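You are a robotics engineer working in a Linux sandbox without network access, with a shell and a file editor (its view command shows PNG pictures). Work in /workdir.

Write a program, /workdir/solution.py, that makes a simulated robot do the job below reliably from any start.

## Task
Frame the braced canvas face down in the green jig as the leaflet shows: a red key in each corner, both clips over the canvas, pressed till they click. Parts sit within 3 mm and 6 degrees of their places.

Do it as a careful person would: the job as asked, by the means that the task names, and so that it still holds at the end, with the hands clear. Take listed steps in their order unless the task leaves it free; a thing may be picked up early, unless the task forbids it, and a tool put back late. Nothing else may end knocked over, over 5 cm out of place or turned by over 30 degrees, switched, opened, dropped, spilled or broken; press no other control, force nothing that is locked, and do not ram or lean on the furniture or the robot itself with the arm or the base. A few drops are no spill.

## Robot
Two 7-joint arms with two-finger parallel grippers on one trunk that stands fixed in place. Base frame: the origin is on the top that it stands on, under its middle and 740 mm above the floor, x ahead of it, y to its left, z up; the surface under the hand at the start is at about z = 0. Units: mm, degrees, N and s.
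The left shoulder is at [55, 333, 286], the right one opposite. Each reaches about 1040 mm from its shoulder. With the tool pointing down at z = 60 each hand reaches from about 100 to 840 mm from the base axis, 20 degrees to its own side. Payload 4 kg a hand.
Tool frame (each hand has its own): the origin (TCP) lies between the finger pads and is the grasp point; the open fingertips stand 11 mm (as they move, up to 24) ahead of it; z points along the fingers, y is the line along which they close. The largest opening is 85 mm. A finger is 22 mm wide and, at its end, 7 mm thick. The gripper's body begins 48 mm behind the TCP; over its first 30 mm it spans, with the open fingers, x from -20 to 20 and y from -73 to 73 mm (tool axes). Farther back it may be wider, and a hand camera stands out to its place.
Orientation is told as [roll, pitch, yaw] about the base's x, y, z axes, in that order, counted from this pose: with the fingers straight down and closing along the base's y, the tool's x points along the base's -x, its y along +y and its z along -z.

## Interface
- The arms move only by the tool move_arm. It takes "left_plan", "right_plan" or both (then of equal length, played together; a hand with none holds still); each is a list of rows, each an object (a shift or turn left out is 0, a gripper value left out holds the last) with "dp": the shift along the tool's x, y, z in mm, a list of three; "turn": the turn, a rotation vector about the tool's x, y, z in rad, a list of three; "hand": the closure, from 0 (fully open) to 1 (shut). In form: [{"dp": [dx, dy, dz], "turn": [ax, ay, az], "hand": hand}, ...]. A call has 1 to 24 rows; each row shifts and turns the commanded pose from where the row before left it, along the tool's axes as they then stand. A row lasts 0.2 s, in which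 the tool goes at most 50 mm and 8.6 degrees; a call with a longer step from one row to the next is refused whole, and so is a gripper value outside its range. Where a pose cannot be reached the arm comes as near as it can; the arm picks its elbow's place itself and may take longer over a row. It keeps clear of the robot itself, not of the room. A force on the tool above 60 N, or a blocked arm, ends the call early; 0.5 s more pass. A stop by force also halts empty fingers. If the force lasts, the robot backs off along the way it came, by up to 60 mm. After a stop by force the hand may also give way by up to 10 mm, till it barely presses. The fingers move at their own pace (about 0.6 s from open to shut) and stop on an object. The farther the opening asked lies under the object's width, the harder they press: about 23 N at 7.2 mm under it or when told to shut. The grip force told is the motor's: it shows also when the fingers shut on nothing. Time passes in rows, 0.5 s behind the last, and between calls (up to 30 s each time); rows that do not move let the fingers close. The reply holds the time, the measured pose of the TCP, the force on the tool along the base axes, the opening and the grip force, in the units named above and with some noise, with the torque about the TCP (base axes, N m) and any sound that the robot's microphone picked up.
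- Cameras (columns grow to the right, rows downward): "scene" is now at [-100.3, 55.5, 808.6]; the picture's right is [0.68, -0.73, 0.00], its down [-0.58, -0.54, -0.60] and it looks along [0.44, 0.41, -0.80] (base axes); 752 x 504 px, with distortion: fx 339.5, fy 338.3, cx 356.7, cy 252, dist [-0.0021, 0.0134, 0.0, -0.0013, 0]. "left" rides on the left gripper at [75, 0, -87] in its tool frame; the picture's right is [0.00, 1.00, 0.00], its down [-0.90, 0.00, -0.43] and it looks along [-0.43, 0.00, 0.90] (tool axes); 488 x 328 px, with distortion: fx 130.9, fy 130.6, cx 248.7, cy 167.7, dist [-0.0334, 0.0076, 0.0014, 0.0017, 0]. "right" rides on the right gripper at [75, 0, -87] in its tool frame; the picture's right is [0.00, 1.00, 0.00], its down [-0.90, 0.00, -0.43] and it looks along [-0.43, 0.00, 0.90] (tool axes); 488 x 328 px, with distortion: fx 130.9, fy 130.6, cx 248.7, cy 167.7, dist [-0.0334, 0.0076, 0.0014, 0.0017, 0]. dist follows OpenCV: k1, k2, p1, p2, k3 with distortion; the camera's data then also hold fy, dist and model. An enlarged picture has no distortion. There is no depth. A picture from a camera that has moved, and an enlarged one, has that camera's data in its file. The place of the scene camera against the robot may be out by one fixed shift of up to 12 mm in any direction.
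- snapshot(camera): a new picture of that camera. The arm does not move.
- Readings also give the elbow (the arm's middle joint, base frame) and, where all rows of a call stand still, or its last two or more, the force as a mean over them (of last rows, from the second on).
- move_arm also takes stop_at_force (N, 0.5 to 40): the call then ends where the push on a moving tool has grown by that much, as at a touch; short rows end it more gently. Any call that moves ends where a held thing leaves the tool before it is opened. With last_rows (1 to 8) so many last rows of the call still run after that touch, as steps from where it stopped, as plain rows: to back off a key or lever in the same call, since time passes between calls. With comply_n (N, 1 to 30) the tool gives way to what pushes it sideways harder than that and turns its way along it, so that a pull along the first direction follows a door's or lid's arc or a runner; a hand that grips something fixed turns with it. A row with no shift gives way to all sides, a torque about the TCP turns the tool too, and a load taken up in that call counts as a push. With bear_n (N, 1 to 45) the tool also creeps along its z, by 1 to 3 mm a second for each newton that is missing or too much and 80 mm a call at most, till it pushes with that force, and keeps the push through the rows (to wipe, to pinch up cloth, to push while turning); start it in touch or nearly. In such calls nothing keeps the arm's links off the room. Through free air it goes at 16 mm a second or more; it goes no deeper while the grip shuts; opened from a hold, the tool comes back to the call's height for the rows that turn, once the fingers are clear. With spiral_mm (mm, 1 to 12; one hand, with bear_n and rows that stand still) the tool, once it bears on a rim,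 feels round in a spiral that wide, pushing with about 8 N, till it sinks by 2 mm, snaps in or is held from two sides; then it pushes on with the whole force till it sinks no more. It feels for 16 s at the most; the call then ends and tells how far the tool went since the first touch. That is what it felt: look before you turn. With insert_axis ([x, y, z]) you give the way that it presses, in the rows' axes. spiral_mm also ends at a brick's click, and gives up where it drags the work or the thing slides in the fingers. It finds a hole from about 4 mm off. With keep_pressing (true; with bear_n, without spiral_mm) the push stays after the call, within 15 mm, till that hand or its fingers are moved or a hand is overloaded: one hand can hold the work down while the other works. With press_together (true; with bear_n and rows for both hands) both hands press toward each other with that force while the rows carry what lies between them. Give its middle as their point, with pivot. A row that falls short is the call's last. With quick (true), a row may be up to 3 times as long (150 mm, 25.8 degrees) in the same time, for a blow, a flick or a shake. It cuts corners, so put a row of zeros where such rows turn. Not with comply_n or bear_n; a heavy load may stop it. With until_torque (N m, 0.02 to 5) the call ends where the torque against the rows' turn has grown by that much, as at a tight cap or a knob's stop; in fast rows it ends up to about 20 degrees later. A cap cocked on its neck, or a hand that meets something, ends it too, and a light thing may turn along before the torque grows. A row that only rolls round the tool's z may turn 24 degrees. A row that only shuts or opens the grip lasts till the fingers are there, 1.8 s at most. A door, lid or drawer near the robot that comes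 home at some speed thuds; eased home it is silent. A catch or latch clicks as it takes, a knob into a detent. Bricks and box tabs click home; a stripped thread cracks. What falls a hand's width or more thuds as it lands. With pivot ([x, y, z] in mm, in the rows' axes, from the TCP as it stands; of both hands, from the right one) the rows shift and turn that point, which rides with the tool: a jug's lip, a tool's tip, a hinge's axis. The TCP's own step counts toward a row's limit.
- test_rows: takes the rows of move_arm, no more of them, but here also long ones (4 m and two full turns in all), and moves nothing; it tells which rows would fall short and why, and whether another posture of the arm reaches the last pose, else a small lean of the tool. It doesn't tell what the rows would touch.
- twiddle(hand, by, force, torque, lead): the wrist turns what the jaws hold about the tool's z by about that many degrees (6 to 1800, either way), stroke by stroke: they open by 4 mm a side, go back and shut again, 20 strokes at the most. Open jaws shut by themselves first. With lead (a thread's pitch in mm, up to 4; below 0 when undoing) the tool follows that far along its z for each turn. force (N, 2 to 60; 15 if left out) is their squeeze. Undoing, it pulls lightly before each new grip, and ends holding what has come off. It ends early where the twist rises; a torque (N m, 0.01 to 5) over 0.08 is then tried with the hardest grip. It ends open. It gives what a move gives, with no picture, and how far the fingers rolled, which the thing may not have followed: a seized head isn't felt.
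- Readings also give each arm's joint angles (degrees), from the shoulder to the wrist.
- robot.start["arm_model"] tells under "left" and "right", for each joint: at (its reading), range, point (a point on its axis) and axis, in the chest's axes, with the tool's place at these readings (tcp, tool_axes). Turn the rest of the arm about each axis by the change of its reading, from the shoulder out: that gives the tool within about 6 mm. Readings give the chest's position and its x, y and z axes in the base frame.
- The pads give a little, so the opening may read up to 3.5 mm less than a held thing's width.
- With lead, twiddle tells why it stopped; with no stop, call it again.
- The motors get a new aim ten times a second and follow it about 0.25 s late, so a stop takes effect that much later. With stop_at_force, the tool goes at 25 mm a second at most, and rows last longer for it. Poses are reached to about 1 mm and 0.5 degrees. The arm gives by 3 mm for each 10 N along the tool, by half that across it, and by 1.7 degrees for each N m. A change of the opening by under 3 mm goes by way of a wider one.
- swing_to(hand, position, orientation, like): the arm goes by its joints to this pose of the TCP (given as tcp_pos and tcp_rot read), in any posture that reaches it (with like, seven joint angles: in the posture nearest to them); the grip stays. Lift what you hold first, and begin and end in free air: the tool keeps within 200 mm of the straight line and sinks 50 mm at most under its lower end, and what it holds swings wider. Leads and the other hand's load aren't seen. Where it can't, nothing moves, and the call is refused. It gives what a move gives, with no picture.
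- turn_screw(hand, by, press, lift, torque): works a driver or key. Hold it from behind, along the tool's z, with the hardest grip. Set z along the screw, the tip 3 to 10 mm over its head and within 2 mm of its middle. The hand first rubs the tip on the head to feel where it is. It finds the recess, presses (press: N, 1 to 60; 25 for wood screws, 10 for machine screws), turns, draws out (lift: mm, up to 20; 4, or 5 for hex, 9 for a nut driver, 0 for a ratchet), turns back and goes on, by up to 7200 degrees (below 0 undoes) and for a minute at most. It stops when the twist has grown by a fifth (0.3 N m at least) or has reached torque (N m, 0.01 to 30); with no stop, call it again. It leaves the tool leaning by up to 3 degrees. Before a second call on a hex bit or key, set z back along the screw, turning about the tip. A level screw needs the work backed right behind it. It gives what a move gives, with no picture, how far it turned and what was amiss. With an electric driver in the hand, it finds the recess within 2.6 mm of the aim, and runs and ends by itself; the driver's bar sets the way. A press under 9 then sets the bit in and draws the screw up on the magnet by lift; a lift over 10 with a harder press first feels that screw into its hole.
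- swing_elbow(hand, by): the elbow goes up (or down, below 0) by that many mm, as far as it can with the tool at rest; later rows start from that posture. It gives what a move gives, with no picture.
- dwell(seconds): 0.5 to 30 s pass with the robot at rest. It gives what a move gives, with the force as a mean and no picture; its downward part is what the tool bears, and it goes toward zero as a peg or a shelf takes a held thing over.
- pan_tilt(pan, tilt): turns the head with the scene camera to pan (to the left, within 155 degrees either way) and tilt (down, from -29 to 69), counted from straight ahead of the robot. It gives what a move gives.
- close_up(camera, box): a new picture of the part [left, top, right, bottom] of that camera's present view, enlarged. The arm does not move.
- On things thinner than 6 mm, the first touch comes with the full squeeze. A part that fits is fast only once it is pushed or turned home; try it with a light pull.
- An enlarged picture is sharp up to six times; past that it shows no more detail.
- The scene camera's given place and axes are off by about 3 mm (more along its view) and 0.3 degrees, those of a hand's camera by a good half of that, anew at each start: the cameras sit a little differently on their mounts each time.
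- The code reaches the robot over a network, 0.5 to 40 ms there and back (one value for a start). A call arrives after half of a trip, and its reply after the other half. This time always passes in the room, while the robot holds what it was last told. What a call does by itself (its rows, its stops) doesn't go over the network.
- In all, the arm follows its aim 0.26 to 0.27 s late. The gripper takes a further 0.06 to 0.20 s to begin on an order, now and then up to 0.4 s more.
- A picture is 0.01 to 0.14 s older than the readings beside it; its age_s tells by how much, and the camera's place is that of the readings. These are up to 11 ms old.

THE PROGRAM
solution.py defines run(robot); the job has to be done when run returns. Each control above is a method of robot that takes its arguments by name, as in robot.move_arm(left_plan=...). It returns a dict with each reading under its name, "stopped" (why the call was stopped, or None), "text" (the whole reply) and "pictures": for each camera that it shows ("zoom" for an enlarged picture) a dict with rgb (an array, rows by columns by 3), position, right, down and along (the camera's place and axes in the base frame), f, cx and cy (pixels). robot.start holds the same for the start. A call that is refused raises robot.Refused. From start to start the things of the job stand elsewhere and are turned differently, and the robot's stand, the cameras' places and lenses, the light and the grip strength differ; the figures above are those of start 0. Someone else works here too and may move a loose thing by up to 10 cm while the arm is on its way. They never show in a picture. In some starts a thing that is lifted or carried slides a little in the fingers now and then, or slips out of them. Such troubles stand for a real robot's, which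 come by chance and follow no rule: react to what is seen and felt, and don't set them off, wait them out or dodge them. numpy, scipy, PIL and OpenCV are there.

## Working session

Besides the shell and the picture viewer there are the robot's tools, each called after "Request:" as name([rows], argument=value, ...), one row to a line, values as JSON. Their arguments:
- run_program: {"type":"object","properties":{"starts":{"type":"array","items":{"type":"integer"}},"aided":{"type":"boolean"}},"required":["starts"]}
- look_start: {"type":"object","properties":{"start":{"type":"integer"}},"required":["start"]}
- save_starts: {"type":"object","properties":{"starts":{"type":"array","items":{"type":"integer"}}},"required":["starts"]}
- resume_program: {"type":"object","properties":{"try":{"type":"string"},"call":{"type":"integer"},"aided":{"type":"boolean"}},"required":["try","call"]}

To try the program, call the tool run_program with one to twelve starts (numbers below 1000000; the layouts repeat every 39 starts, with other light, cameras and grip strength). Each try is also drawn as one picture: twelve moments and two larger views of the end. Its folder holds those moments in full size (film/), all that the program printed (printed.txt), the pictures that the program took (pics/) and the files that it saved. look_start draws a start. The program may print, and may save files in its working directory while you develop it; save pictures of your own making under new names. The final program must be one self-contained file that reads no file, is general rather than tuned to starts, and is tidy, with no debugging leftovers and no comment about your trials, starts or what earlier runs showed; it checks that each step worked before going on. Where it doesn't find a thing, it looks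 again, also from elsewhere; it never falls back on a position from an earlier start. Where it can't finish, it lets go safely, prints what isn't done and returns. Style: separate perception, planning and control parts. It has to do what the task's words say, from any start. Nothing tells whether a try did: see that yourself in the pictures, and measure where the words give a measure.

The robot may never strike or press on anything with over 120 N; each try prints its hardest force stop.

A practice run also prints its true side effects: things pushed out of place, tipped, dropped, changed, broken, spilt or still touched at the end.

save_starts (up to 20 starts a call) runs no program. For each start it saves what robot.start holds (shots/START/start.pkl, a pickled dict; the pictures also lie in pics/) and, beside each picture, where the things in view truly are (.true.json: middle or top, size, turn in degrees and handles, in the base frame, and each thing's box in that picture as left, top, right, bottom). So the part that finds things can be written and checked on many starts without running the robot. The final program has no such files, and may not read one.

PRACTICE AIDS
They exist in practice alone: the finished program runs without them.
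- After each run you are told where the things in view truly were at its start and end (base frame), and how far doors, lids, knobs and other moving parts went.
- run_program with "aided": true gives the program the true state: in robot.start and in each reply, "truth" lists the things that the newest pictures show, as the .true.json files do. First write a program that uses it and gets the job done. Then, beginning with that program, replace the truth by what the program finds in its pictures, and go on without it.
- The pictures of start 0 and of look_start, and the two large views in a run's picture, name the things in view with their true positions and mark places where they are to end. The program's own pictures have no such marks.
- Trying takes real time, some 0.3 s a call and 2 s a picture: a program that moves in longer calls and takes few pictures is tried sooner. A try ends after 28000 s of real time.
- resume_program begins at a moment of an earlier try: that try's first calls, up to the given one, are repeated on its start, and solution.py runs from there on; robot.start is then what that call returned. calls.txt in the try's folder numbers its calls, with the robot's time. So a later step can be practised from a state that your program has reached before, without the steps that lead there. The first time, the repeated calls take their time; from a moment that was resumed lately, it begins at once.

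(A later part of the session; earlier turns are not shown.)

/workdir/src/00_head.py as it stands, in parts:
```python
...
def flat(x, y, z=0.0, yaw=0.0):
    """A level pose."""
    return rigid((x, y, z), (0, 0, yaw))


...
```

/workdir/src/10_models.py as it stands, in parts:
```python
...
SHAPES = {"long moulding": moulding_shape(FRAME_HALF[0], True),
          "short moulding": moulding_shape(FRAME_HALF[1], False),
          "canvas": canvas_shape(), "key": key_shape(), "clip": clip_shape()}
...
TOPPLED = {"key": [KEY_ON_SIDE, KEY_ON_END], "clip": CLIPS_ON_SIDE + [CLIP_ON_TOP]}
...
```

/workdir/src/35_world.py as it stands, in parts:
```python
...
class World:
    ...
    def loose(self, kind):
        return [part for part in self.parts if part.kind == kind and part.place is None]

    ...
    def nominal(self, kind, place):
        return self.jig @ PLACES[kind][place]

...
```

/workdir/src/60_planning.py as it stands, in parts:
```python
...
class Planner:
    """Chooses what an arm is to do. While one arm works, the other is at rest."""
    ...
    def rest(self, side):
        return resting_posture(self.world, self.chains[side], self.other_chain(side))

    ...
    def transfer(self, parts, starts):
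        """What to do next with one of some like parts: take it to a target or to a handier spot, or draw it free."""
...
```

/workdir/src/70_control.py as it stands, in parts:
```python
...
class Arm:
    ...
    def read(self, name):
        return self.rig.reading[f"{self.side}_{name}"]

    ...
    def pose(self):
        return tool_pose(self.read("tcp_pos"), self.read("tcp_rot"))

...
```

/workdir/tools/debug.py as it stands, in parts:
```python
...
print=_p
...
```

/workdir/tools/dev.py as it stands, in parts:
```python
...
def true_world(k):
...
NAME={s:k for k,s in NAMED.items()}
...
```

```bash
cd /workdir && cat src/77_mover.py
```

```text
# ======================================================================================
# Control, part 3: getting about, and keeping track of the table
# ======================================================================================

class Mover:
    """Takes one arm at a time where it is wanted, with the other one out of the way."""

    def __init__(self, rig, world):
        self.rig, self.world = rig, world
        self.planner = Planner(world, {arm.side: arm.chain for arm in rig.arms})
        self.resting = set()

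    def starts(self):
        return {arm.side: (arm.posture, 1.0 if arm in self.resting else 0.0) for arm in self.rig.arms}

    def travel(self, arm, posture):
        self.resting.discard(arm)
        for tries_left in (2, 1, 0):
            space = Space(self.world, arm.chain, self.rig.other(arm).body(), arm.opening, arm.load)
            route = space.route(arm.posture, posture, self.planner.random, detour=tries_left < 2)
            if route is None:
                raise NoWay(f"the {arm.side} arm finds no free way")
            try:
                return arm.follow(route)
            except NoWay:
                if not tries_left:
                    raise

    def rest(self, arm):
        if arm not in self.resting:
            self.travel(arm, self.planner.rest(arm.side))
            self.resting.add(arm)

    def go(self, arm, posture):
        self.rest(self.rig.other(arm))
        self.travel(arm, posture)

    def go_to_see(self, points, distance, afresh=False):
        """Brings the handier arm's camera before some points, afresh from another side; gives that arm, if any."""
        def is_new(side, posture):
            arm = self.rig.arm(side)
            return gap_between(arm.pose, arm.chain.tools(posture)[0])[1] > 50 * DEG

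        options = []
        for side, (posture, first_cost) in self.starts().items():
            options += [(first_cost + cost, side, lookout)
                        for cost, lookout, _ in self.planner.lookouts(side, points, distance, posture)
                        if not afresh or is_new(side, lookout)][:2]
        for _, side, posture in sorted(options, key=lambda option: option[0]):
            try:
                self.go(self.rig.arm(side), posture)
                return self.rig.arm(side)
            except NoWay:
                continue
        return None


class Search:
    """One search of the table, till no part of some kinds is missing."""

    def __init__(self, world, kinds, points, fallen):
        self.world, self.kinds, self.points, self.fallen = world, kinds, points, fallen
        self.unseen = points
        self.views = []
        self.doubts = []        # (kind, pose) that a look from elsewhere has to settle
        self.settled = []

    def sweep(self, camera):
        """Looks at what the camera can see of the rest; tells whether the search is over."""
        world = self.world
        views, seen = camera.scan(self.unseen)
        self.unseen = self.unseen[~seen]
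        self.views += views
        for kind in filter(world.missing, SHAPES if views else ()):
            looks = 0
            for shape, pose in candidates(world, kind, self.views, self.points, self.fallen and kind in self.kinds):
                if world.missing(kind) and looks < 6:
                    looks += self.identify(camera, kind, shape, pose)
        return not any(map(world.missing, self.kinds))

    def identify(self, camera, kind, shape, pose):
        """Adds a candidate to the world if a closer look bears it out; tells whether that look was in vain."""
        def among(known):
            offsets = [np.abs(place_of(pose) - place_of(old)) for name, old in known if name == kind]
            return any(norm(offset[:2]) < 12 and offset[2] < 4 for offset in offsets)

        world = self.world
        others = world.things(near=place_of(pose), within=shape.radius + 40)
        first = world.has_room(shape, pose) and not among(self.settled) and suggested(shape, pose, self.views, others)
        if not first:
            return False
        pose, close = world.settled(shape, first.pose) if pose[2, 3] else first.pose, []
        fit = None if shape.small else recognise([shape], pose, self.views, others)
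        if fit is None and not (camera.name == "scene" and among(self.doubts)):
            close = camera.look_at(shape, pose, 10)
            fit = recognise(LIES[kind] if self.fallen else [shape], pose, close, others)
            fit = fit if fit and has_colour(fit, close) else None
        if fit and world.has_room(fit.shape, fit.pose) and not world.has_twin(kind, fit.pose):
            world.parts.append(Part(kind, fit.shape, fit.pose))
            return False
        if close and shape.small and (camera.name != "scene" or not suggested(shape, pose, close, others)):
            self.settled.append((kind, pose))
        elif not among(self.doubts) and (close or not shape.small):
            self.doubts.append((kind, pose))
        return bool(close)

    def spots(self):
        """Crowds of points for a hand's camera to look at: what is in doubt and what is unseen, in turn."""
        for turn in itertools.count():
            self.doubts = [(kind, pose) for kind, pose in self.doubts
                           if self.world.missing(kind) and self.world.has_room(SHAPES[kind], pose)]
            if self.doubts and (turn % 2 == 0 or not len(self.unseen)):
                kind, pose = self.doubts.pop(0)
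                details = apply(pose, [point for point, _ in SHAPES[kind].details])
                self.unseen = np.vstack([self.unseen, self.points[cdist(self.points, details).min(1) < 60]])
                yield details
            elif not len(self.unseen):
                return
            else:
                crowd = self.unseen[self.world.thickest(self.unseen, 130)]
                yield crowd
                left = cdist(self.unseen, crowd).min(1) == 0
                if left.sum() > 0.8 * len(crowd):
                    self.unseen = self.unseen[~left]


class Watcher:
    """Finds and measures things, and keeps the world up to date."""

    def __init__(self, rig, world, mover):
        self.rig, self.world, self.mover = rig, world, mover
        self.head = HeadCamera(rig, world)
        self.cameras = {arm: HandCamera(rig, world, arm) for arm in rig.arms}

    def survey_room(self):
        """Finds the jig, the leaflet and the borders of the table before any arm moves."""
        world, view = self.world, self.head.zoom()
        for pan in (0, 35, -35, None):
            guess = guess_jig(view)
            jig = find_jig(guess, self.head.look([(place_of(guess), JIG.radius)]))
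            if jig is not None:
                break
            if pan is None:
                raise Trouble("the jig is not in sight")
            view = self.head.turn(pan, 55)
        self.head.correction = rigid(-jig[2, 3] * UP)
        world.jig, view.pose = levelled(jig, 0), self.head.pose()
        world.leaflet = find_leaflet(world.jig, view)
        if world.leaflet is None:
            view = self.head.face(apply(world.jig, (0, 200, 0)))
            world.leaflet = find_leaflet(world.jig, view)
        if world.leaflet is None:
            raise Trouble("the leaflet is not in sight, so the arms cannot keep clear of it")
        view.occluders += world.leaflet_solids()
        for name, heading, nearest, farthest, along in BORDERS:
            distance = find_border(world.jig, [view], heading, nearest, farthest, along)
            if distance is None:
                other = self.head.face(apply(world.jig @ flat(0, 0, 0, heading), (nearest, 0, 0)))
                distance = find_border(world.jig, [view, other], heading, nearest, farthest, along) or nearest
            setattr(world, name, distance if name == "back" else -distance)

    def calibrate(self, arm):
        """Finds how a hand's camera sits on its mount by looking at the jig from three sides."""
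        world, camera = self.world, self.cameras[arm]
        points = [apply(world.jig, np.multiply(point, (0.6, 0.6, 1))) for point, _ in JIG.details]
        point = min(points, key=lambda point: abs(norm(point[:2] - arm.chain.shoulder[:2]) - 470))
        others = [solid for part in world.parts for solid in part.solids()]
        views, yaws, pose = [], [], world.jig
        for _ in range(3):
            lookouts = [(posture, yaw) for _, posture, yaw in self.mover.planner.lookouts(arm.side, point, 205, arm.posture)
                        if all(abs(wrap(yaw - used)) > 80 * DEG for used in yaws)]
            if not lookouts:
                break
            self.mover.go(arm, lookouts[0][0])
            yaws.append(lookouts[0][1])
            if not views:
                pose = locate(JIG, pose, [camera.zoom(camera.size / 2, 1.6)], 28, 3 * DEG, others).pose
            views += camera.look_at(JIG, pose)
        correction, fit = fit_mount(JIG, pose, views, others)
        if len(yaws) < 2 or fit.score < GOOD_FIT:
            raise Trouble(f"the {arm.side} hand's camera does not make out the jig")
        camera.correction = camera.correction @ correction
        if not any(camera.calibrated for camera in self.cameras.values()):
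            change = fit.pose @ inverse(world.jig)
            world.move_all(change)
            self.head.correction = change @ self.head.correction
        camera.calibrated = True

    def search(self, kinds, points, fallen=True, by_head=True):
        """Looks over these points of the table, from the head and then from the hands; tells whether that did."""
        world = self.world
        bare = np.all([body.distance(points + 5 * UP) > 5 for body in self.mover.planner.fixtures()], 0)
        search = Search(world, kinds, points[bare], fallen)
        if any(map(search.sweep, self.cameras_at_hand())):
            return True
        if by_head and len(search.unseen):
            self.head.face(search.unseen[world.thickest(search.unseen, 500)].mean(0))
            if search.sweep(self.head):
                return True
            for arm in self.rig.arms:
                self.mover.rest(arm)
            outside = search.unseen
            for _ in range(3):
                if search.sweep(self.head):
                    return True
                outlook = self.head.outlook()
                outside = outside[~outlook.contains(outlook.project(outside), 4)]
                if len(outside) < 6:
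                    break
                self.head.face(outside[world.thickest(outside, 500)].mean(0))
        self.calibrate_one()
        for spot in itertools.islice(search.spots(), 8 if by_head else 20):
            arm = self.mover.go_to_see(spot, 320)
            if arm and search.sweep(self.cameras[arm]):
                return True
        return False

    def calibrate_one(self):
        """The first hand's camera to be calibrated also tells where the jig is exactly."""
        def awkwardness(arm):
            return abs(norm(self.world.jig[:2, 3] - arm.chain.shoulder[:2]) - 430)
        if not any(camera.calibrated for camera in self.cameras.values()):
            self.calibrate(min(self.rig.arms, key=awkwardness))

    def cameras_at_hand(self):
        return [camera for arm, camera in self.cameras.items() if camera.calibrated and arm.pose[2, 3] < 300]

    def cameras_on(self, points):
        """Cameras that look at some points from one place after another."""
        yield from self.cameras_at_hand()
        for distance in (190, 260):
            arm = self.mover.go_to_see(points, distance, afresh=True)
            yield from [self.cameras[arm]] if arm else []
        for arm in self.rig.arms:
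            self.mover.rest(arm)
        self.head.face(points.mean(0))
        yield self.head

    def find(self, kind, near=None):
        """Searches about the spot where a part was lost, then the whole table, its places, and all from near by."""
        points = self.world.table_points()
        found = (near is not None and self.search([kind], points[norm(points[:, :2] - near[:2]) < 260])
                 or self.search([kind], points) or self.find_in_place(kind)
                 or self.search([kind], points, by_head=False))
        for part, place in itertools.product(self.world.loose(kind), self.world.open_places(kind)):
            if self.world.in_place(part, place):
                part.place = place
        return found

    def find_in_place(self, kind):
        """Looks whether missing parts have fallen right into their places."""
        for place in self.world.open_places(kind):
            part = Part(kind, SHAPES[kind], self.world.seat(kind, place), place)
            if self.world.missing(kind) and self.inspect(part):
                self.world.parts.append(replace(part, place=None))
        return not self.world.missing(kind)

    def measure(self, camera, part):
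        """Measures a part from where a camera is; tells whether it shows the part."""
        reach = 16.0 if part.rough else 6.0
        others = self.world.things(part, place_of(part.pose), part.shape.radius + 40)
        shapes = sorted(LIES[part.kind], key=lambda shape: shape is not part.shape)
        views = camera.look_at(part.shape, part.pose, reach - 6, middle=True)
        fit = recognise(shapes if part.place is None else shapes[:1], part.pose, views, others, reach, whole=False)
        if fit:
            part.shape, part.pose, part.rough = fit.shape, fit.pose, False
        return fit is not None

    def shows(self, camera, part):
        """Whether a camera shows a part that was fitted."""
        if part.kind == "key":
            return shows_key(part.pose, camera.look_at(part.shape, part.pose))
        return self.measure(camera, part)

    def inspect(self, part):
        """Whether a part that was fitted is to be seen there, if need be from elsewhere."""
        details = apply(part.pose, [point for point, _ in part.shape.details])
        return any(self.shows(camera, part) for camera in self.cameras_on(details))

    def measure_load(self, arm):
        """Measures the part in the fingers, if it is in sight; tells whether nothing speaks against its pose."""
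        load, shape = arm.load, arm.load.part.shape
        views = self.cameras[arm].look_at(shape, arm.pose @ load.in_tool, middle=True)
        if not Fit.judged(shape, arm.pose @ load.in_tool, views).detail_scores:
            return True
        fit = fit_in_hand(load, arm.pose, views)
        if is_sound(fit):
            load.in_tool = inverse(arm.pose) @ fit.pose
        return is_sound(fit)

    def measure_frame(self, arm, corners=QUADRANTS):
        """Measures the mouldings in the jig at some corners; gives the pictures."""
        world, camera = self.world, self.cameras[arm]
        spots = [(apply(world.jig, (sx * (FRAME_HALF[0] - 20), sy * (FRAME_HALF[1] - 20), FRAME_TOP)), 40) for sx, sy in corners]
        views = camera.look(spots)
        held = arm.load.part.shape.solids_at(arm.pose @ arm.load.in_tool) if arm.load else []
        for part in world.fitted("long moulding", "short moulding"):
            fit = refine(part.shape, part.pose, views, world.things(part) + held, slack=(1.0, 1.0, 0.002))
            if fit.score > GOOD_FIT and fit.detail_scores:
                part.pose = fit.pose
        return views
```

```bash
cd /workdir && cat src/80_job.py; cat tools/debug.py tools/build.sh
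```

```text
# ======================================================================================
# Control, part 4: taking parts and putting them down
# ======================================================================================

class Hands:
    """What an arm does with a part once it hovers over the part or over where the part is to go."""

    def __init__(self, world):
        self.world = world

    def approach(self, arm, part, tool, beyond=0.0):
        """Comes down to a tool pose at a part; tells whether the fingers met something."""
        arm.line(shifted(tool, 35 * UP), rest=0)
        touched = arm.line(shifted(tool, -beyond * UP), step=5, touch=6, rest=2)
        part.rough = True
        return touched

    def pick(self, arm, part, grasp, goal):
        if self.approach(arm, part, part.pose @ grasp.tool):
            raise Trouble(f"the fingers came down on something at a {part.kind}")
        width = arm.grip()
        if not -4 < width - grasp.width < 2:
            arm.open_to(grasp.opening)
            raise Trouble(f"the fingers closed to {width:.0f} mm at a {part.kind}")
        self.world.parts.remove(part)
        arm.load = Load(part, grasp, held_pose(part, grasp, arm.pose), goal)
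        arm.rise(lift_from(part.pose))

    def drag(self, arm, part, touch, goal):
        """Draws a part over the table under the closed fingertips."""
        if not self.approach(arm, part, part.pose @ touch.tool, beyond=7):
            raise Trouble(f"the fingers found no {part.kind} to draw free")
        arm.line(shifted(arm.aim, place_of(goal.pose) - place_of(part.pose)), step=5, bear_n=4)
        part.pose, arm.aim = goal.pose, arm.pose
        arm.rise(lift_from(part.pose) - 5)

    def poise(self, arm, pose):
        """Brings the held part exactly to a pose in free air; tells whether the way there was free."""
        if arm.line(arm.tool_for(shifted(pose, 3 * UP)), step=5, touch=8):
            return False
        arm.trim(arm.tool_for(pose))
        return True

    def lower(self, arm, pose, touch, beyond):
        """Lowers the held part toward a pose and beyond, till it bears; gives how far above the pose it stays."""
        arm.line(arm.tool_for(shifted(pose, -beyond * UP)), step=1.6, touch=touch, rest=2)
        return (arm.pose @ arm.load.in_tool)[2, 3] - pose[2, 3]

    def let_go(self, arm, pose, place=None):
        part = arm.load.part
        arm.open_to(arm.opening + RELEASE_PLAY)
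        part.pose, part.place, part.rough = pose, place, place is None
        self.world.parts.append(part)
        arm.load = None

    def set_down(self, arm, pose):
        if not arm.line(arm.tool_for(shifted(pose, 12 * UP)), step=5, touch=5):
            self.lower(arm, pose, 6, pose[2, 3] + 10)
        self.let_go(arm, pose)
        arm.rise(lift_from(pose))

    def insert(self, arm, seat):
        """Sets the held part into its place; tells whether it went in."""
        ways = {"long moulding": self.insert_long, "short moulding": self.insert_short, "key": self.insert_key,
                "canvas": self.insert_canvas, "clip": self.insert_clip}
        return ways[arm.load.part.kind](arm, seat)

    def insert_long(self, arm, seat):
        seat = seat @ flat(0, -0.3)
        return self.poise(arm, shifted(seat, (BLOCK_HEIGHT + 2) * UP)) and self.lower(arm, seat, 14, 7) < 3

    def insert_short(self, arm, seat):
        """Comes in from outside just over the jig's blocks, so that the mitres find each other."""
        seat = seat @ flat(0, -0.3)
        over = shifted(seat, (BLOCK_HEIGHT + 2.5) * UP)
        outside = over @ flat(0, -5)
        if not self.poise(arm, shifted(outside, 9 * UP)) or self.lower(arm, outside, 6, 0) > 3:
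            return False
        arm.trim(arm.tool_for(over))
        return self.lower(arm, seat, 14, 7) < 3

    def insert_key(self, arm, seat):
        """Takes a key into its pockets till the fingertips meet the frame."""
        tips = apply(arm.tool_for(seat), gripper_skin(round(arm.opening)))[:, 2].min()
        end = shifted(seat, (FRAME_TOP - tips) * UP)
        return self.poise(arm, shifted(seat, (POCKET_DEPTH + 1.5) * UP)) and self.lower(arm, end, 10, 5) < 1.8

    def insert_canvas(self, arm, seat):
        """If the canvas catches on the frame, the hand feels around for the opening."""
        depth = MOULDING_HEIGHT - LIP_HEIGHT
        if not self.poise(arm, shifted(seat, (depth + 1.5) * UP)):
            return False
        return self.lower(arm, seat, 7, 7) < 3 or self.feel_in(arm, seat, 8) < 3

    def insert_clip(self, arm, seat):
        arm.heard_click = False
        if not self.poise(arm, shifted(seat, (PIN_HEIGHT + 1.5) * UP)):
            return False
        return self.lower(arm, seat, 12, 6) < 2 or arm.heard_click

    def feel_in(self, arm, seat, force):
        """Bears down on the held part and feels round till it sinks; gives how far above its place it stays."""
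        arm.spiral(force, 4)
        return (arm.pose @ arm.load.in_tool)[2, 3] - seat[2, 3]

    def press(self, arm, point, force):
        """Presses down on a point with the closed fingertips; gives how far above it they stay."""
        tool = shifted(pads_over(rigid(turn=turn_of(arm.aim)), 0, 0, 0.5), point)
        arm.line(shifted(arm.aim, max(tool[2, 3] + 16 - arm.aim[2, 3], 0) * UP))
        arm.grip()
        arm.line(shifted(tool, 13 * UP), rest=0)
        arm.line(shifted(tool, -(force / 3 + 2) * UP), step=2.5, touch=force, rest=2)
        return arm.pose[2, 3] - tool[2, 3]

    def press_home(self, arm, part):
        """Presses a key down flush, or a clip till it clicks; gives by how much it still stands proud."""
        top, proud = apply(part.pose, GRIPS[part.shape].top * UP), 0.0
        for force in {"key": (8, 25, 38), "clip": (25, 38)}.get(part.kind, ()):
            if part.kind == "clip" and arm.heard_click:
                return 0.0
            proud = self.press(arm, top, force)
            if proud < PROUD:
                break
        return proud


# ======================================================================================
# The job
# ======================================================================================

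PROUD = 2.0         # how far over its place a key or clip may stay
MOST_PARTS = 20     # counting those that have to be fitted again
MOST_STEPS = 50     # for one part
MOST_SETBACKS = 14


class Job:
    def __init__(self, robot):
        self.rig, self.world = Rig(robot), World()
        self.mover = Mover(self.rig, self.world)
        self.planner = self.mover.planner
        self.watcher = Watcher(self.rig, self.world, self.mover)
        self.hands = Hands(self.world)
        self.lost = None            # the kind of a part that is to be sought, and the spot where it was last
        self.in_doubt = False       # whether the mouldings may have been pushed about

    def work(self):
        self.watcher.survey_room()
        self.persist(self.take_stock)
        for _ in range(MOST_PARTS):
            self.persist(self.advance)
            if not self.world.next_kind():
                self.persist(self.review)
            if not self.world.next_kind():
                return

    def persist(self, step):
        """Repeats a step till it tells that it is done, making good what goes wrong on the way."""
        setbacks = 0
        for _ in range(MOST_STEPS):
            try:
                self.recover()
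                if step():
                    return
            except Trouble as trouble:
                setbacks += 1
                if setbacks > MOST_SETBACKS or isinstance(trouble, Hopeless):
                    raise
                print(f"Setback: {trouble}")
        raise Trouble("the work makes no headway")

    def recover(self):
        """Takes note of a part that has slipped out, and lifts the hands clear of the things."""
        for arm in self.rig.arms:
            if arm.load and not arm.holds():
                self.lost, arm.load = (arm.load.part.kind, place_of(arm.pose)), None
            if arm.pose[2, 3] < HOVER:
                arm.aim = arm.pose
                arm.rise(HOVER + 25 - arm.pose[2, 3])

    def take_stock(self):
        self.watcher.search(PLACES, self.world.table_points(), fallen=False)
        self.watcher.calibrate_one()
        return True

    def advance(self):
        """Does the next thing toward fitting one more part; tells whether that is done."""
        kind = self.world.next_kind()
        holder = next((arm for arm in self.rig.arms if arm.load), None)
        if holder:
            return self.deliver(holder)
        if self.lost:
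            lost, self.lost = self.lost, None
            self.watcher.find(*lost)
        elif self.in_doubt and not self.world.fitted("key"):
            self.review()
        elif kind and self.world.loose(kind):
            self.fetch(kind)
        elif kind and not self.watcher.find(kind) and not self.world.loose(kind):
            raise Hopeless(f"a {kind} is nowhere to be seen")
        return kind is None

    def forget(self, part):
        self.world.parts.remove(part)
        self.lost = part.kind, place_of(part.pose)

    def choose(self, kind):
        """The next transfer. Parts that have gone astray come first, as they may be in the way."""
        parts = self.world.loose(kind)
        for group in [[part] for part in parts if part.astray] + [[part for part in parts if not part.astray]]:
            transfer = group and self.planner.transfer(group, self.mover.starts())
            if transfer:
                return transfer
        raise Hopeless(f"no {kind} can be brought to its place")

    def fetch(self, kind):
        """Takes up a part, unless a look from above it calls for a new plan."""
        transfer = self.choose(kind)
        arm, part, grasp = self.rig.arm(transfer.side), transfer.part, transfer.grasp
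        camera, shape, planned = self.watcher.cameras[arm], part.shape, part.pose
        if not camera.calibrated:
            self.watcher.calibrate(arm)
            return
        part.wear += 0.3
        self.mover.go(arm, transfer.posture)
        arm.open_to(grasp.opening)
        for other in self.world.parts:
            if other is not part and other.rough:
                if finger_room(planned @ grasp.tool, grasp.opening, other.solids()) < 15:
                    self.watcher.measure(camera, other)
        if not self.watcher.measure(camera, part):
            self.forget(part)
            raise Trouble(f"a {kind} is not where it was seen")
        distance, angle = gap_between(planned, part.pose)
        if part.shape is shape and distance < 20 and angle < 12 * DEG:
            if self.planner.fingers_fit(part, part.pose, grasp.tool, grasp.opening):
                (self.hands.pick if grasp.width else self.hands.drag)(arm, part, grasp, transfer.goal)

    def deliver(self, arm):
        """Brings the held part to its place or to a free spot; tells whether it is in its place."""
        load, part = arm.load, arm.load.part
        choice = self.planner.delivery(arm.side, load, arm.posture)
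        if choice is None:
            raise Hopeless(f"there is nowhere to put the {part.kind}")
        load.goal, posture = choice
        try:
            self.mover.go(arm, posture)
        except NoWay:
            load.goal = None
            raise
        known = self.watcher.measure_load(arm)
        if load.goal.place is None:
            self.hands.set_down(arm, load.goal.pose)
            if part.pose[2, 3] > 0:     # it was turned up, and has fallen the rest of the way
                self.forget(part)
            return False
        if not known:
            load.tries = 0
            raise Trouble(f"the {part.kind} does not sit in the fingers as it should")
        self.fit_in(arm, part, load.goal)
        return True

    def seat_for(self, arm, kind, goal):
        """The place of the held part, after a fresh look at the mouldings that it goes onto."""
        if kind in ("key", "clip"):
            x, y, _ = place_of(PLACES[kind][goal.place])
            self.watcher.measure_frame(arm, [(sx, sy) for sx, sy in QUADRANTS if sx * x >= -1 and sy * y > 0])
        seat = self.world.seat(kind, goal.place)
        return seat @ flat(0, 0, 0, np.pi * round(yaw_of(inverse(seat) @ goal.pose) / np.pi))

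    def fit_in(self, arm, part, goal):
        hover, seat = arm.aim, self.seat_for(arm, part.kind, goal)
        arm.load.tries -= 1
        if not self.hands.insert(arm, seat):
            self.in_doubt = True
            arm.rise(hover[2, 3] - arm.aim[2, 3])
            raise Trouble(f"a {part.kind} did not go into its place")
        self.in_doubt = False
        self.hands.let_go(arm, seat, goal.place)
        proud = self.hands.press_home(arm, part)
        arm.rise(hover[2, 3] - arm.aim[2, 3])
        if proud >= PROUD:
            part.pose, part.place, part.rough = shifted(seat, proud * UP), None, True
            raise Trouble(f"a {part.kind} stands {proud:.0f} mm proud of its place")
        self.check(part)
        if part.kind == "key" and not self.world.open_places("key"):
            self.mover.go_to_see(place_of(self.world.jig), 230)
            for camera in self.watcher.cameras_at_hand():
                self.watcher.measure_frame(camera.arm)

    def check(self, part):
        """Looks at a part that was fitted. If it is not in its place, it counts as lost or loose again."""
        if not self.watcher.inspect(part):
            self.forget(part)
            raise Trouble(f"a {part.kind} is not in its place")
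        if not self.world.in_place(part, part.place):
            part.place = None
            raise Trouble(f"a {part.kind} sits too far off its place")

    def review(self):
        """Looks over all that was fitted, but for mouldings that keys hold together."""
        self.mover.go_to_see(place_of(self.world.jig), 280)
        kinds = ("key", "canvas", "clip") if self.world.fitted("key") else PLACES
        for part in self.world.fitted(*kinds):
            self.check(part)
        self.in_doubt = False
        return True

    def wind_up(self):
        """Puts down what is still held, takes the hands clear, and tells what is not done."""
        for arm in self.rig.arms if self.world.back else ():
            try:
                self.recover()
                if arm.load:
                    arm.load.tries, arm.load.goal = 0, None
                    self.deliver(arm)
                self.mover.rest(arm)
            except Trouble as trouble:
                print(f"The {arm.side} arm stays where it is: {trouble}")
        left = [f"{len(self.world.open_places(kind))} x {kind}" for kind in PLACES if self.world.open_places(kind)]
        print(f"Not fitted: {', '.join(left)}" if left else "The frame is finished.")


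def run(robot):
    job = Job(robot)
    try:
        job.work()
    except Trouble as trouble:
        print(f"Giving up: {trouble}")
    job.wind_up()

# ---------------- development wrapper (never part of the final program) ----------------
import sys, pickle, time as _time, traceback
np.set_printoptions(suppress=True,precision=1,linewidth=200)
LOG=[]; _T0=_time.time(); _JOB=[None]
_OUT=open('trace.txt','w')
_print=print
_N=[0]
_NAME={s:k+('' if i==0 else str(i)) for k,l in LIES.items() for i,s in enumerate(l)}
def _p(*a):
    t='[%4.0f|%3d]'%(_JOB[0].rig.reading['time'],_N[0])
    _print(t,*a,file=_OUT,flush=True)
    if a[0].startswith(('END','Trace','Not','Giving','The ','REFUSED')): _print(t,*[str(x)[-700:] for x in a])
print=_p
def _xy(P): return '(%.1f %.1f %.1f|%.1f%s)'%(P[0,3],P[1,3],P[2,3],yaw_of(P)/DEG,' t%.0f'%(np.arccos(P[2,2])/DEG) if P[2,2]<0.9999 else '')
def _d(P): return '(%.1f %.1f %.1f|%.1f %.1f %.1f)'%(*P[:3,3],*(turn_of(P)/DEG))
def _wrap(cls,name,after=None,before=None):
    f=getattr(cls,name) if cls else globals()[name]
    def g(*a,**k):
        s=before(*a,**k) if before else None
        r=f(*a,**k)
        if after: after(r,s,*a,**k)
        return r
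    if cls: setattr(cls,name,g)
    else: globals()[name]=g
_call0=Rig.call
def _call(rig,control,**k):
    try: r=_call0(rig,control,**k)
    except NoWay as e:
        _p('REFUSED',str(e)); _p('  from',[a.posture/DEG for a in rig.arms],{n:np.array(v) for n,v in k.items() if 'plan' not in n}); raise
    _N[0]+=1
    if r.get('stopped') and 'as much as was asked' not in r['stopped']: _p('STOPPED',control,r['stopped'][:110],[place_of(a.pose) for a in rig.arms if a.pose[2,3]<500])
    if 'spiral_mm' in k: _p('  spiral',r['text'][:300].replace('\n',' | '))
    m=re.search(r'heard:.*',r.get('text',''))
    if m: _p('   ',m.group(0))
    return r
Rig.call=_call
def _zoom(v,s,cam,*a,**k):
    occ=[('B',o.centres,np.array(o.radii)) if isinstance(o,Balls) else ('S',o.corners,o.planes) for o in v.occluders]
    arm=getattr(cam,'arm',None); v.idx=len(LOG)
    LOG.append(dict(png=cv2.imencode('.png',v.rgb)[1],f=v.focal,c=v.centre,pose=v.pose,occ=occ,cam=cam.name,n=_N[0],tool=arm.pose if arm else None,
        parts=[(_NAME[p.shape],p.pose,p.place) for p in cam.world.parts],jig=cam.world.jig,leaflet=cam.world.leaflet,b=(cam.world.left,cam.world.back,cam.world.front),load=(_NAME[arm.load.part.shape],arm.load.in_tool) if arm and arm.load else None))
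_wrap(Camera,'zoom',_zoom)
def _ix(views): return [v.idx for v in views] if len(views)<5 else '%d..%d'%(views[0].idx,views[-1].idx)
_wrap(Watcher,'survey_room',lambda r,s,w:_p('room',_xy(w.world.jig),'leaf',_xy(w.world.leaflet),w.world.left,w.world.back,w.world.front,'dz %.1f'%w.head.correction[2,3]))
_wrap(None,'fit_mount',lambda r,s,sh,P,views,o:_p('mount',_d(r[0]),'score %.2f'%r[1].score,'jig',_xy(r[1].pose),_ix(views)))
_fits=[]
_wrap(None,'locate',lambda r,s,*a,**k:_fits.append(r))
def _sc(f): return '%.2f:'%f.score+' '.join('%.2f'%d for d in f.detail_scores)
def _rec(r,s,shapes,pose,views,*a,**k):
    if views:
        f=max(_fits,key=lambda f:f.score+0.03*(f.shape is shapes[0]))
        _p('  rec',_NAME[f.shape],'OK' if r else 'NO',_xy(f.pose),'d',_xy(inverse(pose)@f.pose),_sc(f),'alt '+' '.join('%.2f'%g.score for g in _fits if g is not f) if len(_fits)>1 else '',_ix(views))
_wrap(None,'recognise',_rec,lambda *a,**k:_fits.clear())
_wrap(None,'shows_key',lambda r,s,P,views:_p('  key seen',r,_ix(views)))
_wrap(None,'fit_in_hand',lambda r,s,load,tool,views:_p('  inhand',_NAME[load.part.shape],_sc(r),_d(rigid(apply(inverse(tool),place_of(r.pose))-place_of(load.in_tool),turn_of(inverse(tool)@r.pose@inverse(load.in_tool)))),_ix(views)))
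_wrap(Planner,'transfer',lambda r,s,pl,parts,st:_p('PLAN',_NAME[parts[0].shape],r and '%s %s -> %s %s lean %.0f gc %.1f open %.0f cost %.1f'%(r.side,_xy(r.part.pose),r.goal.place,_xy(r.goal.pose),np.degrees(np.arcsin(r.grasp.tool[2,0])),r.grasp.cost,r.grasp.opening,r.cost),'%.1fs'%(_time.process_time()-s)),lambda *a:_time.process_time())
_wrap(Arm,'grip',lambda r,s,arm:arm.opening>3 and _p('  grip %.1f F %.0f'%(r,arm.read('grasp_force')),'err',place_of(arm.pose)-place_of(arm.aim)))
def _low(r,s,job,arm,pose,*a,**k): _p('  lower left %.1f'%r,'part-seat',_d(inverse(pose)@arm.pose@arm.load.in_tool),'F',np.array(arm.read('contact_force')))
_wrap(Hands,'lower',_low); _wrap(Hands,'feel_in',_low)
_wrap(Hands,'poise',lambda r,s,*a:r or _p('  poise touched'))
_wrap(Hands,'drag',lambda r,s,h,arm,part,t,g:_p('  dragged to',_xy(g.pose)))
_wrap(Hands,'press',lambda r,s,job,arm,*a:_p('  press %.1f'%r,'F',np.array(arm.read('contact_force'))))
def _frame(r,s,w,*a,**k): _p('  frame',' '.join(_xy(inverse(w.world.nominal(p.kind,p.place))@p.pose) for p in w.world.fitted('long moulding','short moulding')),_ix(r))
_wrap(Watcher,'measure_frame',_frame)
_wrap(Job,'check',lambda r,s,job,part:_p('FITTED',part.kind,part.place,_xy(inverse(job.world.nominal(part.kind,part.place))@part.pose),len(LOG)-1))
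_wrap(Watcher,'search',lambda r,s,w,*a,**k:_p('FOUND',r,len(w.world.parts),'cpu %.0f'%(_time.process_time()-s)),lambda *a,**k:_time.process_time())
_wrap(Mover,'go_to_see',lambda r,s,m,pt,d,**k:_p('see',np.atleast_2d(pt).mean(0),len(pt),r and r.side,len(LOG)))
_wrap(Space,'route',lambda r,s,*a,**k:(r is None or len(r)>2 or _time.process_time()-s>2) and _p('  route',r and len(r),'%.1fs'%(_time.process_time()-s)),lambda *a,**k:_time.process_time())
class _Stop(Exception): pass
_STOP=globals().get('STOP_AFTER'); _LIMIT=globals().get('LIMIT',1500)
_Job=Job
class Job(_Job):
    def __init__(self,robot): _JOB[0]=self; super().__init__(robot)
    def advance(self):
        if _STOP and _STOP in ('survey',self.world.next_kind()) or self.rig.reading['time']>_LIMIT: raise _Stop()
        return super().advance()
if 'HOOK' in globals(): exec(HOOK)
_run=run
def run(robot):
    try: _run(robot)
    except _Stop: pass
    except Exception: _p('Trace',traceback.format_exc())
    job=_JOB[0]
    _p('END real %.0f cpu %.0f pics %d'%(_time.time()-_T0,_time.process_time(),len(LOG)),'fitted',len(job.world.fitted(*PLACES)))
    pickle.dump(dict(log=LOG,final=[(_NAME[p.shape],p.pose,p.place) for p in job.world.parts],jig=job.world.jig),open('log.pkl','wb'))
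#!/bin/bash
# usage: build.sh [final | "python prelude"]
cd /workdir
if [ "$1" = final ]; then cat src/*.py > solution.py; else (cat src/*.py; echo "$1"; cat tools/debug.py) > solution.py; fi
python3 -c "import ast;ast.parse(open('solution.py').read())" && python3 -m pyflakes solution.py 2>/dev/null | head
```

```bash
cd /workdir && cat /tmp/t9.py; cat tools/dev.py; cat tools/show.py; ls shots | tr '\n' ' '
```

```text
exec(open('/workdir/tools/dev.py').read())
for k in map(int,sys.argv[1:]):
    w,C,q=true_world(k); P=Planner(w,C); out=[]; t00=time.time()
    print('layout',k,'jig',w.jig[:2,3].round(),round(yaw_of(w.jig)/DEG),len(w.parts))
    def go(side,end,load=None,opening=50):
        o='left' if side=='right' else 'right'; t0=time.time()
        r=Space(w,C[side],C[o].body(q[o]),opening,load).route(q[side],end,P.random)
        if r is None: pickle.dump((k,side,q[side],end,q[o],opening,[(p.kind,p.pose,p.place) for p in w.parts],load and (w.parts.index(load.part),load.in_tool)),open('/tmp/none_%d_%d.pkl'%(k,len(w.fitted(*PLACES))),'wb'))
        T=0 if r is None else sum(np.abs(a-b).max() for a,b in zip([q[side]]+r,r))/DEG/20
        q[side]=end; return ('NONE' if r is None else '%d/%.0fs'%(len(r),T))+('[%.1f]'%(time.time()-t0) if time.time()-t0>1 else '')
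    print('  park',[ (go(s,P.rest(s)),round(q[s][0]/DEG)) for s in C]); cur=None
    for kind in PLACES:
        n=0
        while w.loose(kind) and n<8:
            n+=1; t0=time.time()
            tr=P.transfer(kind,{s:(q[s],0 if s==cur else 1) for s in C}); t1=time.time()-t0
            if tr is None: print('  ',kind,'NO PLAN',[p.pose[:2,3].round() for p in w.loose(kind)],w.open_places(kind),'%.1f'%t1); break
            pk=go(cur,P.rest(cur)) if cur not in (None,tr.side) else ''
            cur=tr.side; a=go(cur,tr.posture); load=Load(tr.part,tr.grasp,inverse(tr.grasp.tool),tr.goal)
            g,put=P.delivery(cur,load,q[cur]); b=go(cur,put,load,tr.grasp.width) if tr.grasp.width else 'DRAG'
            lean=np.degrees(np.arccos(-tr.grasp.tool[2,2]))
            if tr.grasp.cost>3 or g.place is None or 'NONE' in a+b+pk or '[' in a+b+pk or t1>8 :
                print('  ',kind,tr.part.pose[:2,3].round(),cur,'->',g.place,g.pose[:2,3].round(),'lean %.0f gc %.1f cost %.1f'%(lean,tr.grasp.cost,tr.cost),pk,a,b,'t %.1f'%t1)
            tr.part.pose=g.pose; tr.part.place=g.place
    print('  total %.0f s'%(time.time()-t00))
import glob, pickle, json, time, sys
for f in sorted(glob.glob('/workdir/src/*.py')):
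    exec(compile(open(f).read(), f, 'exec'))
np.set_printoptions(suppress=True,precision=2,linewidth=200)
def overlay(view, items, sc=2, gain=1.0):
    im=np.clip(view.rgb[:,:,::-1]*gain,0,255).astype(np.uint8)
    im=cv2.resize(im,None,fx=sc,fy=sc,interpolation=cv2.INTER_CUBIC)
    for shape,pose in items:
        e=EdgePoints(shape,pose,view,spacing=5)
        for p in e.pixels: cv2.circle(im,tuple(np.round((p+0.5)*sc-0.5).astype(int).tolist()),0 if sc<2 else 1,(255,255,0),-1)
    return im
def sheet(ims,cols,name='view/a.png'):
    h=max(i.shape[0] for i in ims); w=max(i.shape[1] for i in ims)
    ims=[cv2.copyMakeBorder(i,0,h-i.shape[0],0,w-i.shape[1],cv2.BORDER_CONSTANT) for i in ims]
    while len(ims)%cols: ims.append(ims[0]*0)
    cv2.imwrite('/workdir/'+name,np.vstack([np.hstack(ims[i:i+cols]) for i in range(0,len(ims),cols)]))
def tool_of(e):
    T=np.eye(4); T[:3,:3]=e['R']; T[:3,3]=e['p']; return T
KIND={'long frame moulding':'long moulding','short frame moulding':'short moulding','butterfly key':'key','braced canvas':'canvas','canvas clip':'clip'}
def truth_pose(t):
    k=KIND[t['name']]; P=flat(t['centre'][0],t['centre'][1],0,t['yaw']*DEG)
    return P@flat(0,{'long moulding':-3.5,'short moulding':-3.5,'clip':-11.5}.get(k,0))
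def truths(layout):
    out=[]
    for f in sorted(glob.glob('/workdir/shots/%d/pics/*.true.json'%layout)):
        for t in json.load(open(f))['things']:
            if t['name'] in KIND:
                P=truth_pose(t)
                if not any(k==KIND[t['name']] and norm(P[:3,3]-Q[:3,3])<5 for k,Q in out): out.append((KIND[t['name']],P))
    return out
def tiles(start):
    d=pickle.load(open('/workdir/runs/014_start%d/tiles.pkl'%start,'rb'))
    vs=[View(dict(rgb=e['rgb'],f=e['f'][0],fy=e['f'][1],cx=e['c'][0]+.5,cy=e['c'][1]+.5),e['pose'],[Balls(*e['occ'])]) for e in d['log']]
    return d,vs
def true_world(k):
    s=pickle.load(open('/workdir/shots/%d/start.pkl'%k,'rb')); JJ=pickle.load(open('/workdir/tools/jigs.pkl','rb'))
    w=World(); w.jig=JJ[k]; w.left,w.back,w.front=-600,445,-375
    x,y=w.jig[:2,3]; w.jig=flat(round((x-45)/50)*50+45,round(y/50)*50 if x<320 else y,0,-np.pi/2)
    C={a:Chain(s['arm_model'][a],s['chest position']) for a in ('left','right')}
    q={a:np.radians(s[a+'_joint angles']) for a in C}
    p=s['pictures']['scene']; v=View(p,camera_pose(p),[Balls.joined([C[a].body(q[a]) for a in C])])
    w.leaflet=locate(STANDING_LEAFLET,w.jig@flat(0,190),[v],160,20*DEG).pose
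    w.parts=[Part(kk,SHAPES[kk],P) for kk,P in truths(k)]
    return w,C,q
def load_log(run):
    return pickle.load(open(glob.glob('/workdir/runs/%s/log.pkl'%run)[0],'rb'))
def view_of(e):
    occ=[Balls(a,b) if t=='B' else Solid(a,b) for t,a,b in e['occ']]
    return View(dict(rgb=cv2.imdecode(e['png'],1),f=e['f'][0],fy=e['f'][1],cx=e['c'][0]+.5,cy=e['c'][1]+.5),e['pose'],occ)
def bright(rgb):
    g=200/max(np.percentile(rgb,97),1); return np.clip(rgb[:,:,::-1]*max(g,1),0,255).astype(np.uint8).copy()
NAMED={k+('' if i==0 else str(i)):s for k,l in LIES.items() for i,s in enumerate(l)}
NAME={s:k for k,s in NAMED.items()}
def world_of(e):
    w=World(); w.jig,w.leaflet=e['jig'],e['leaflet']; w.left,w.back,w.front=e.get('b',(-600,445,-375))
    w.parts=[Part(k.rstrip('123'),NAMED[k],P,pl) for k,P,pl in e['parts']]
    return w
# show.py cols scale run:idx,idx[,a-b] ... [o]   (o = overlay the world as it was known right after)
exec(open('/workdir/tools/dev.py').read())
cols=int(sys.argv[1]); sc=float(sys.argv[2]); ims=[]; ov='o' in sys.argv
for a in sys.argv[3:]:
    if a=='o': continue
    run,ix=a.split(':'); L=load_log(run)['log']
    for t in ix.split(','):
        for i in range(int(t.split('-')[0]),int(t.split('-')[-1])+1):
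            e=L[i]; v=view_of(e); im=bright(v.rgb)
            if ov:
                items=[(NAMED[k],P) for k,P,_ in e['parts']]+([(NAMED[e['load'][0]],e['tool']@e['load'][1])] if e['load'] else [])
                for sh,P in items+([(JIG,e['jig'])] if e['jig'] is not None else []):
                    for p in EdgePoints(sh,P,v,spacing=6).pixels: cv2.circle(im,tuple(np.round(p).astype(int).tolist()),1,(255,255,0),-1)
            im=cv2.resize(im,(int(488*sc),int(328*sc)),interpolation=cv2.INTER_AREA)
            cv2.putText(im,'%s:%d %s'%(run[-7:],i,e['cam']),(3,14),0,0.45,(0,255,255),1); ims.append(im)
sheet(ims,cols)
0 1 10 11 12 13 14 15 16 17 18 19 2 3 4 5 6 7 8 9 
```

```bash
cd /workdir && sed -i 's/P.transfer(kind,/P.transfer(w.loose(kind),/' /tmp/t9.py && cp /tmp/t9.py tools/plan_all.py && (timeout 280 python3 tools/plan_all.py 0 3 8 > /tmp/a.txt 2>&1 &) ; cat > /tmp/t20.py <<'E'
exec(open('/workdir/tools/dev.py').read())
for k in (0,5):
    w,C,q=true_world(k); P=Planner(w,C)
    for kind in ('long moulding','short moulding'):
        for i,p in enumerate(w.loose(kind)): p.pose=w.nominal(kind,i); p.place=i
    for kind,shapes in TOPPLED.items():
        for sh in shapes:
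            p=w.loose(kind)[0]; p.shape=sh
            for yaw in (0.3,2.0):
                p.pose=flat(p.pose[0,3],p.pose[1,3],0,yaw); t0=time.time()
                tr=P.transfer([p],{s:(P.rest(s),0) for s in C})
                print(k,NAME[sh],p.pose[:2,3].round(),tr and (tr.side,tr.goal.pose[:3,3].round(),'lean %.0f gc %.1f w %.0f cost %.1f'%(np.degrees(np.arcsin(tr.grasp.tool[2,0])),tr.grasp.cost,tr.grasp.width,tr.cost)),'%.1fs'%(time.time()-t0),flush=True)
            p.shape=SHAPES[kind]
E
timeout 280 python3 /tmp/t20.py; cat /tmp/a.txt
```

```text
0 key1 [481. 654.] ('left', array([480., 700.,  21.]), 'lean -12 gc 0.7 w 22 cost 3.3') 6.7s
0 key1 [481. 654.] ('left', array([480., 740.,  21.]), 'lean -12 gc 0.7 w 22 cost 2.6') 7.6s
0 key2 [481. 654.] ('left', array([280., 180.,  21.]), 'lean -12 gc 0.7 w 13 cost 3.2') 6.0s
0 key2 [481. 654.] ('left', array([280., 180.,  21.]), 'lean -12 gc 0.7 w 13 cost 2.5') 6.2s
0 clip1 [345. 773.] ('left', array([440., 740.,  22.]), 'lean -12 gc 1.7 w 16 cost 3.2') 20.4s
0 clip1 [345. 773.] ('left', array([280., 140.,  22.]), 'lean -12 gc 1.7 w 16 cost 3.3') 24.7s
0 clip2 [345. 773.] ('left', array([440., 740.,  22.]), 'lean -12 gc 1.7 w 16 cost 3.2') 24.3s
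0 clip2 [345. 773.] ('left', array([280., 140.,  22.]), 'lean -12 gc 1.7 w 16 cost 3.3') 23.9s
0 clip3 [345. 773.] ('left', array([440., 740.,  21.]), 'lean -12 gc 0.7 w 16 cost 2.5') 8.8s
0 clip3 [345. 773.] ('left', array([280., 140.,  21.]), 'lean -12 gc 0.7 w 16 cost 2.5') 7.3s
5 key1 [292. 707.] ('left', array([520., 600.,  21.]), 'lean -12 gc 0.7 w 22 cost 2.4') 6.5s
5 key1 [292. 707.] ('left', array([520., 600.,  21.]), 'lean -12 gc 0.7 w 22 cost 2.5') 5.9s
5 key2 [292. 707.] ('left', array([520., 600.,  21.]), 'lean -12 gc 0.7 w 13 cost 2.4') 6.4s
5 key2 [292. 707.] ('left', array([520., 600.,  21.]), 'lean -12 gc 0.7 w 13 cost 2.5') 6.8s
5 clip1 [ 70. 430.] ('left', array([360.,  40.,  22.]), 'lean 36 gc 3.7 w 16 cost 7.3') 14.6s
5 clip1 [ 70. 430.] ('left', array([560., 560.,  22.]), 'lean 36 gc 3.7 w 16 cost 6.1') 13.8s
5 clip2 [ 70. 430.] ('left', array([360.,  40.,  22.]), 'lean 36 gc 3.7 w 16 cost 7.3') 13.2s
5 clip2 [ 70. 430.] ('left', array([560., 560.,  22.]), 'lean 36 gc 3.7 w 16 cost 6.1') 15.8s
5 clip3 [ 70. 430.] ('left', array([480., 520.,   0.]), 'lean 48 gc 5.7 w 16 cost 8.6') 12.7s
5 clip3 [ 70. 430.] ('left', array([560., 560.,  21.]), 'lean -36 gc 3.7 w 16 cost 6.2') 5.8s
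layout 0 jig [295. 400.] -90 11
  park [('1/5s', -40), ('1/7s', 40)]
   key [522. 615.] left -> None [400. 100.] lean 12 gc 3.2 cost 4.9  1/4s 2/3s t 3.7
  total 20 s
layout 3 jig [295.   0.] -90 10
  park [('1/7s', -25), ('1/7s', 40)]
   short moulding [ 380. -173.] left -> None [ 120. -140.] lean 0 gc 5.0 cost 5.6  1/3s 1/1s t 19.3
  total 35 s
layout 8 jig [ 295. -100.] -90 11
  park [('1/7s', -10), ('1/7s', 40)]
   key [319.  55.] right -> None [360. 120.] lean 12 gc 4.7 cost 5.8  1/2s 1/3s t 12.8
  total 40 s
```

```bash
cd /workdir && tools/build.sh "LIMIT=1200"
```

```text
(no output)
```

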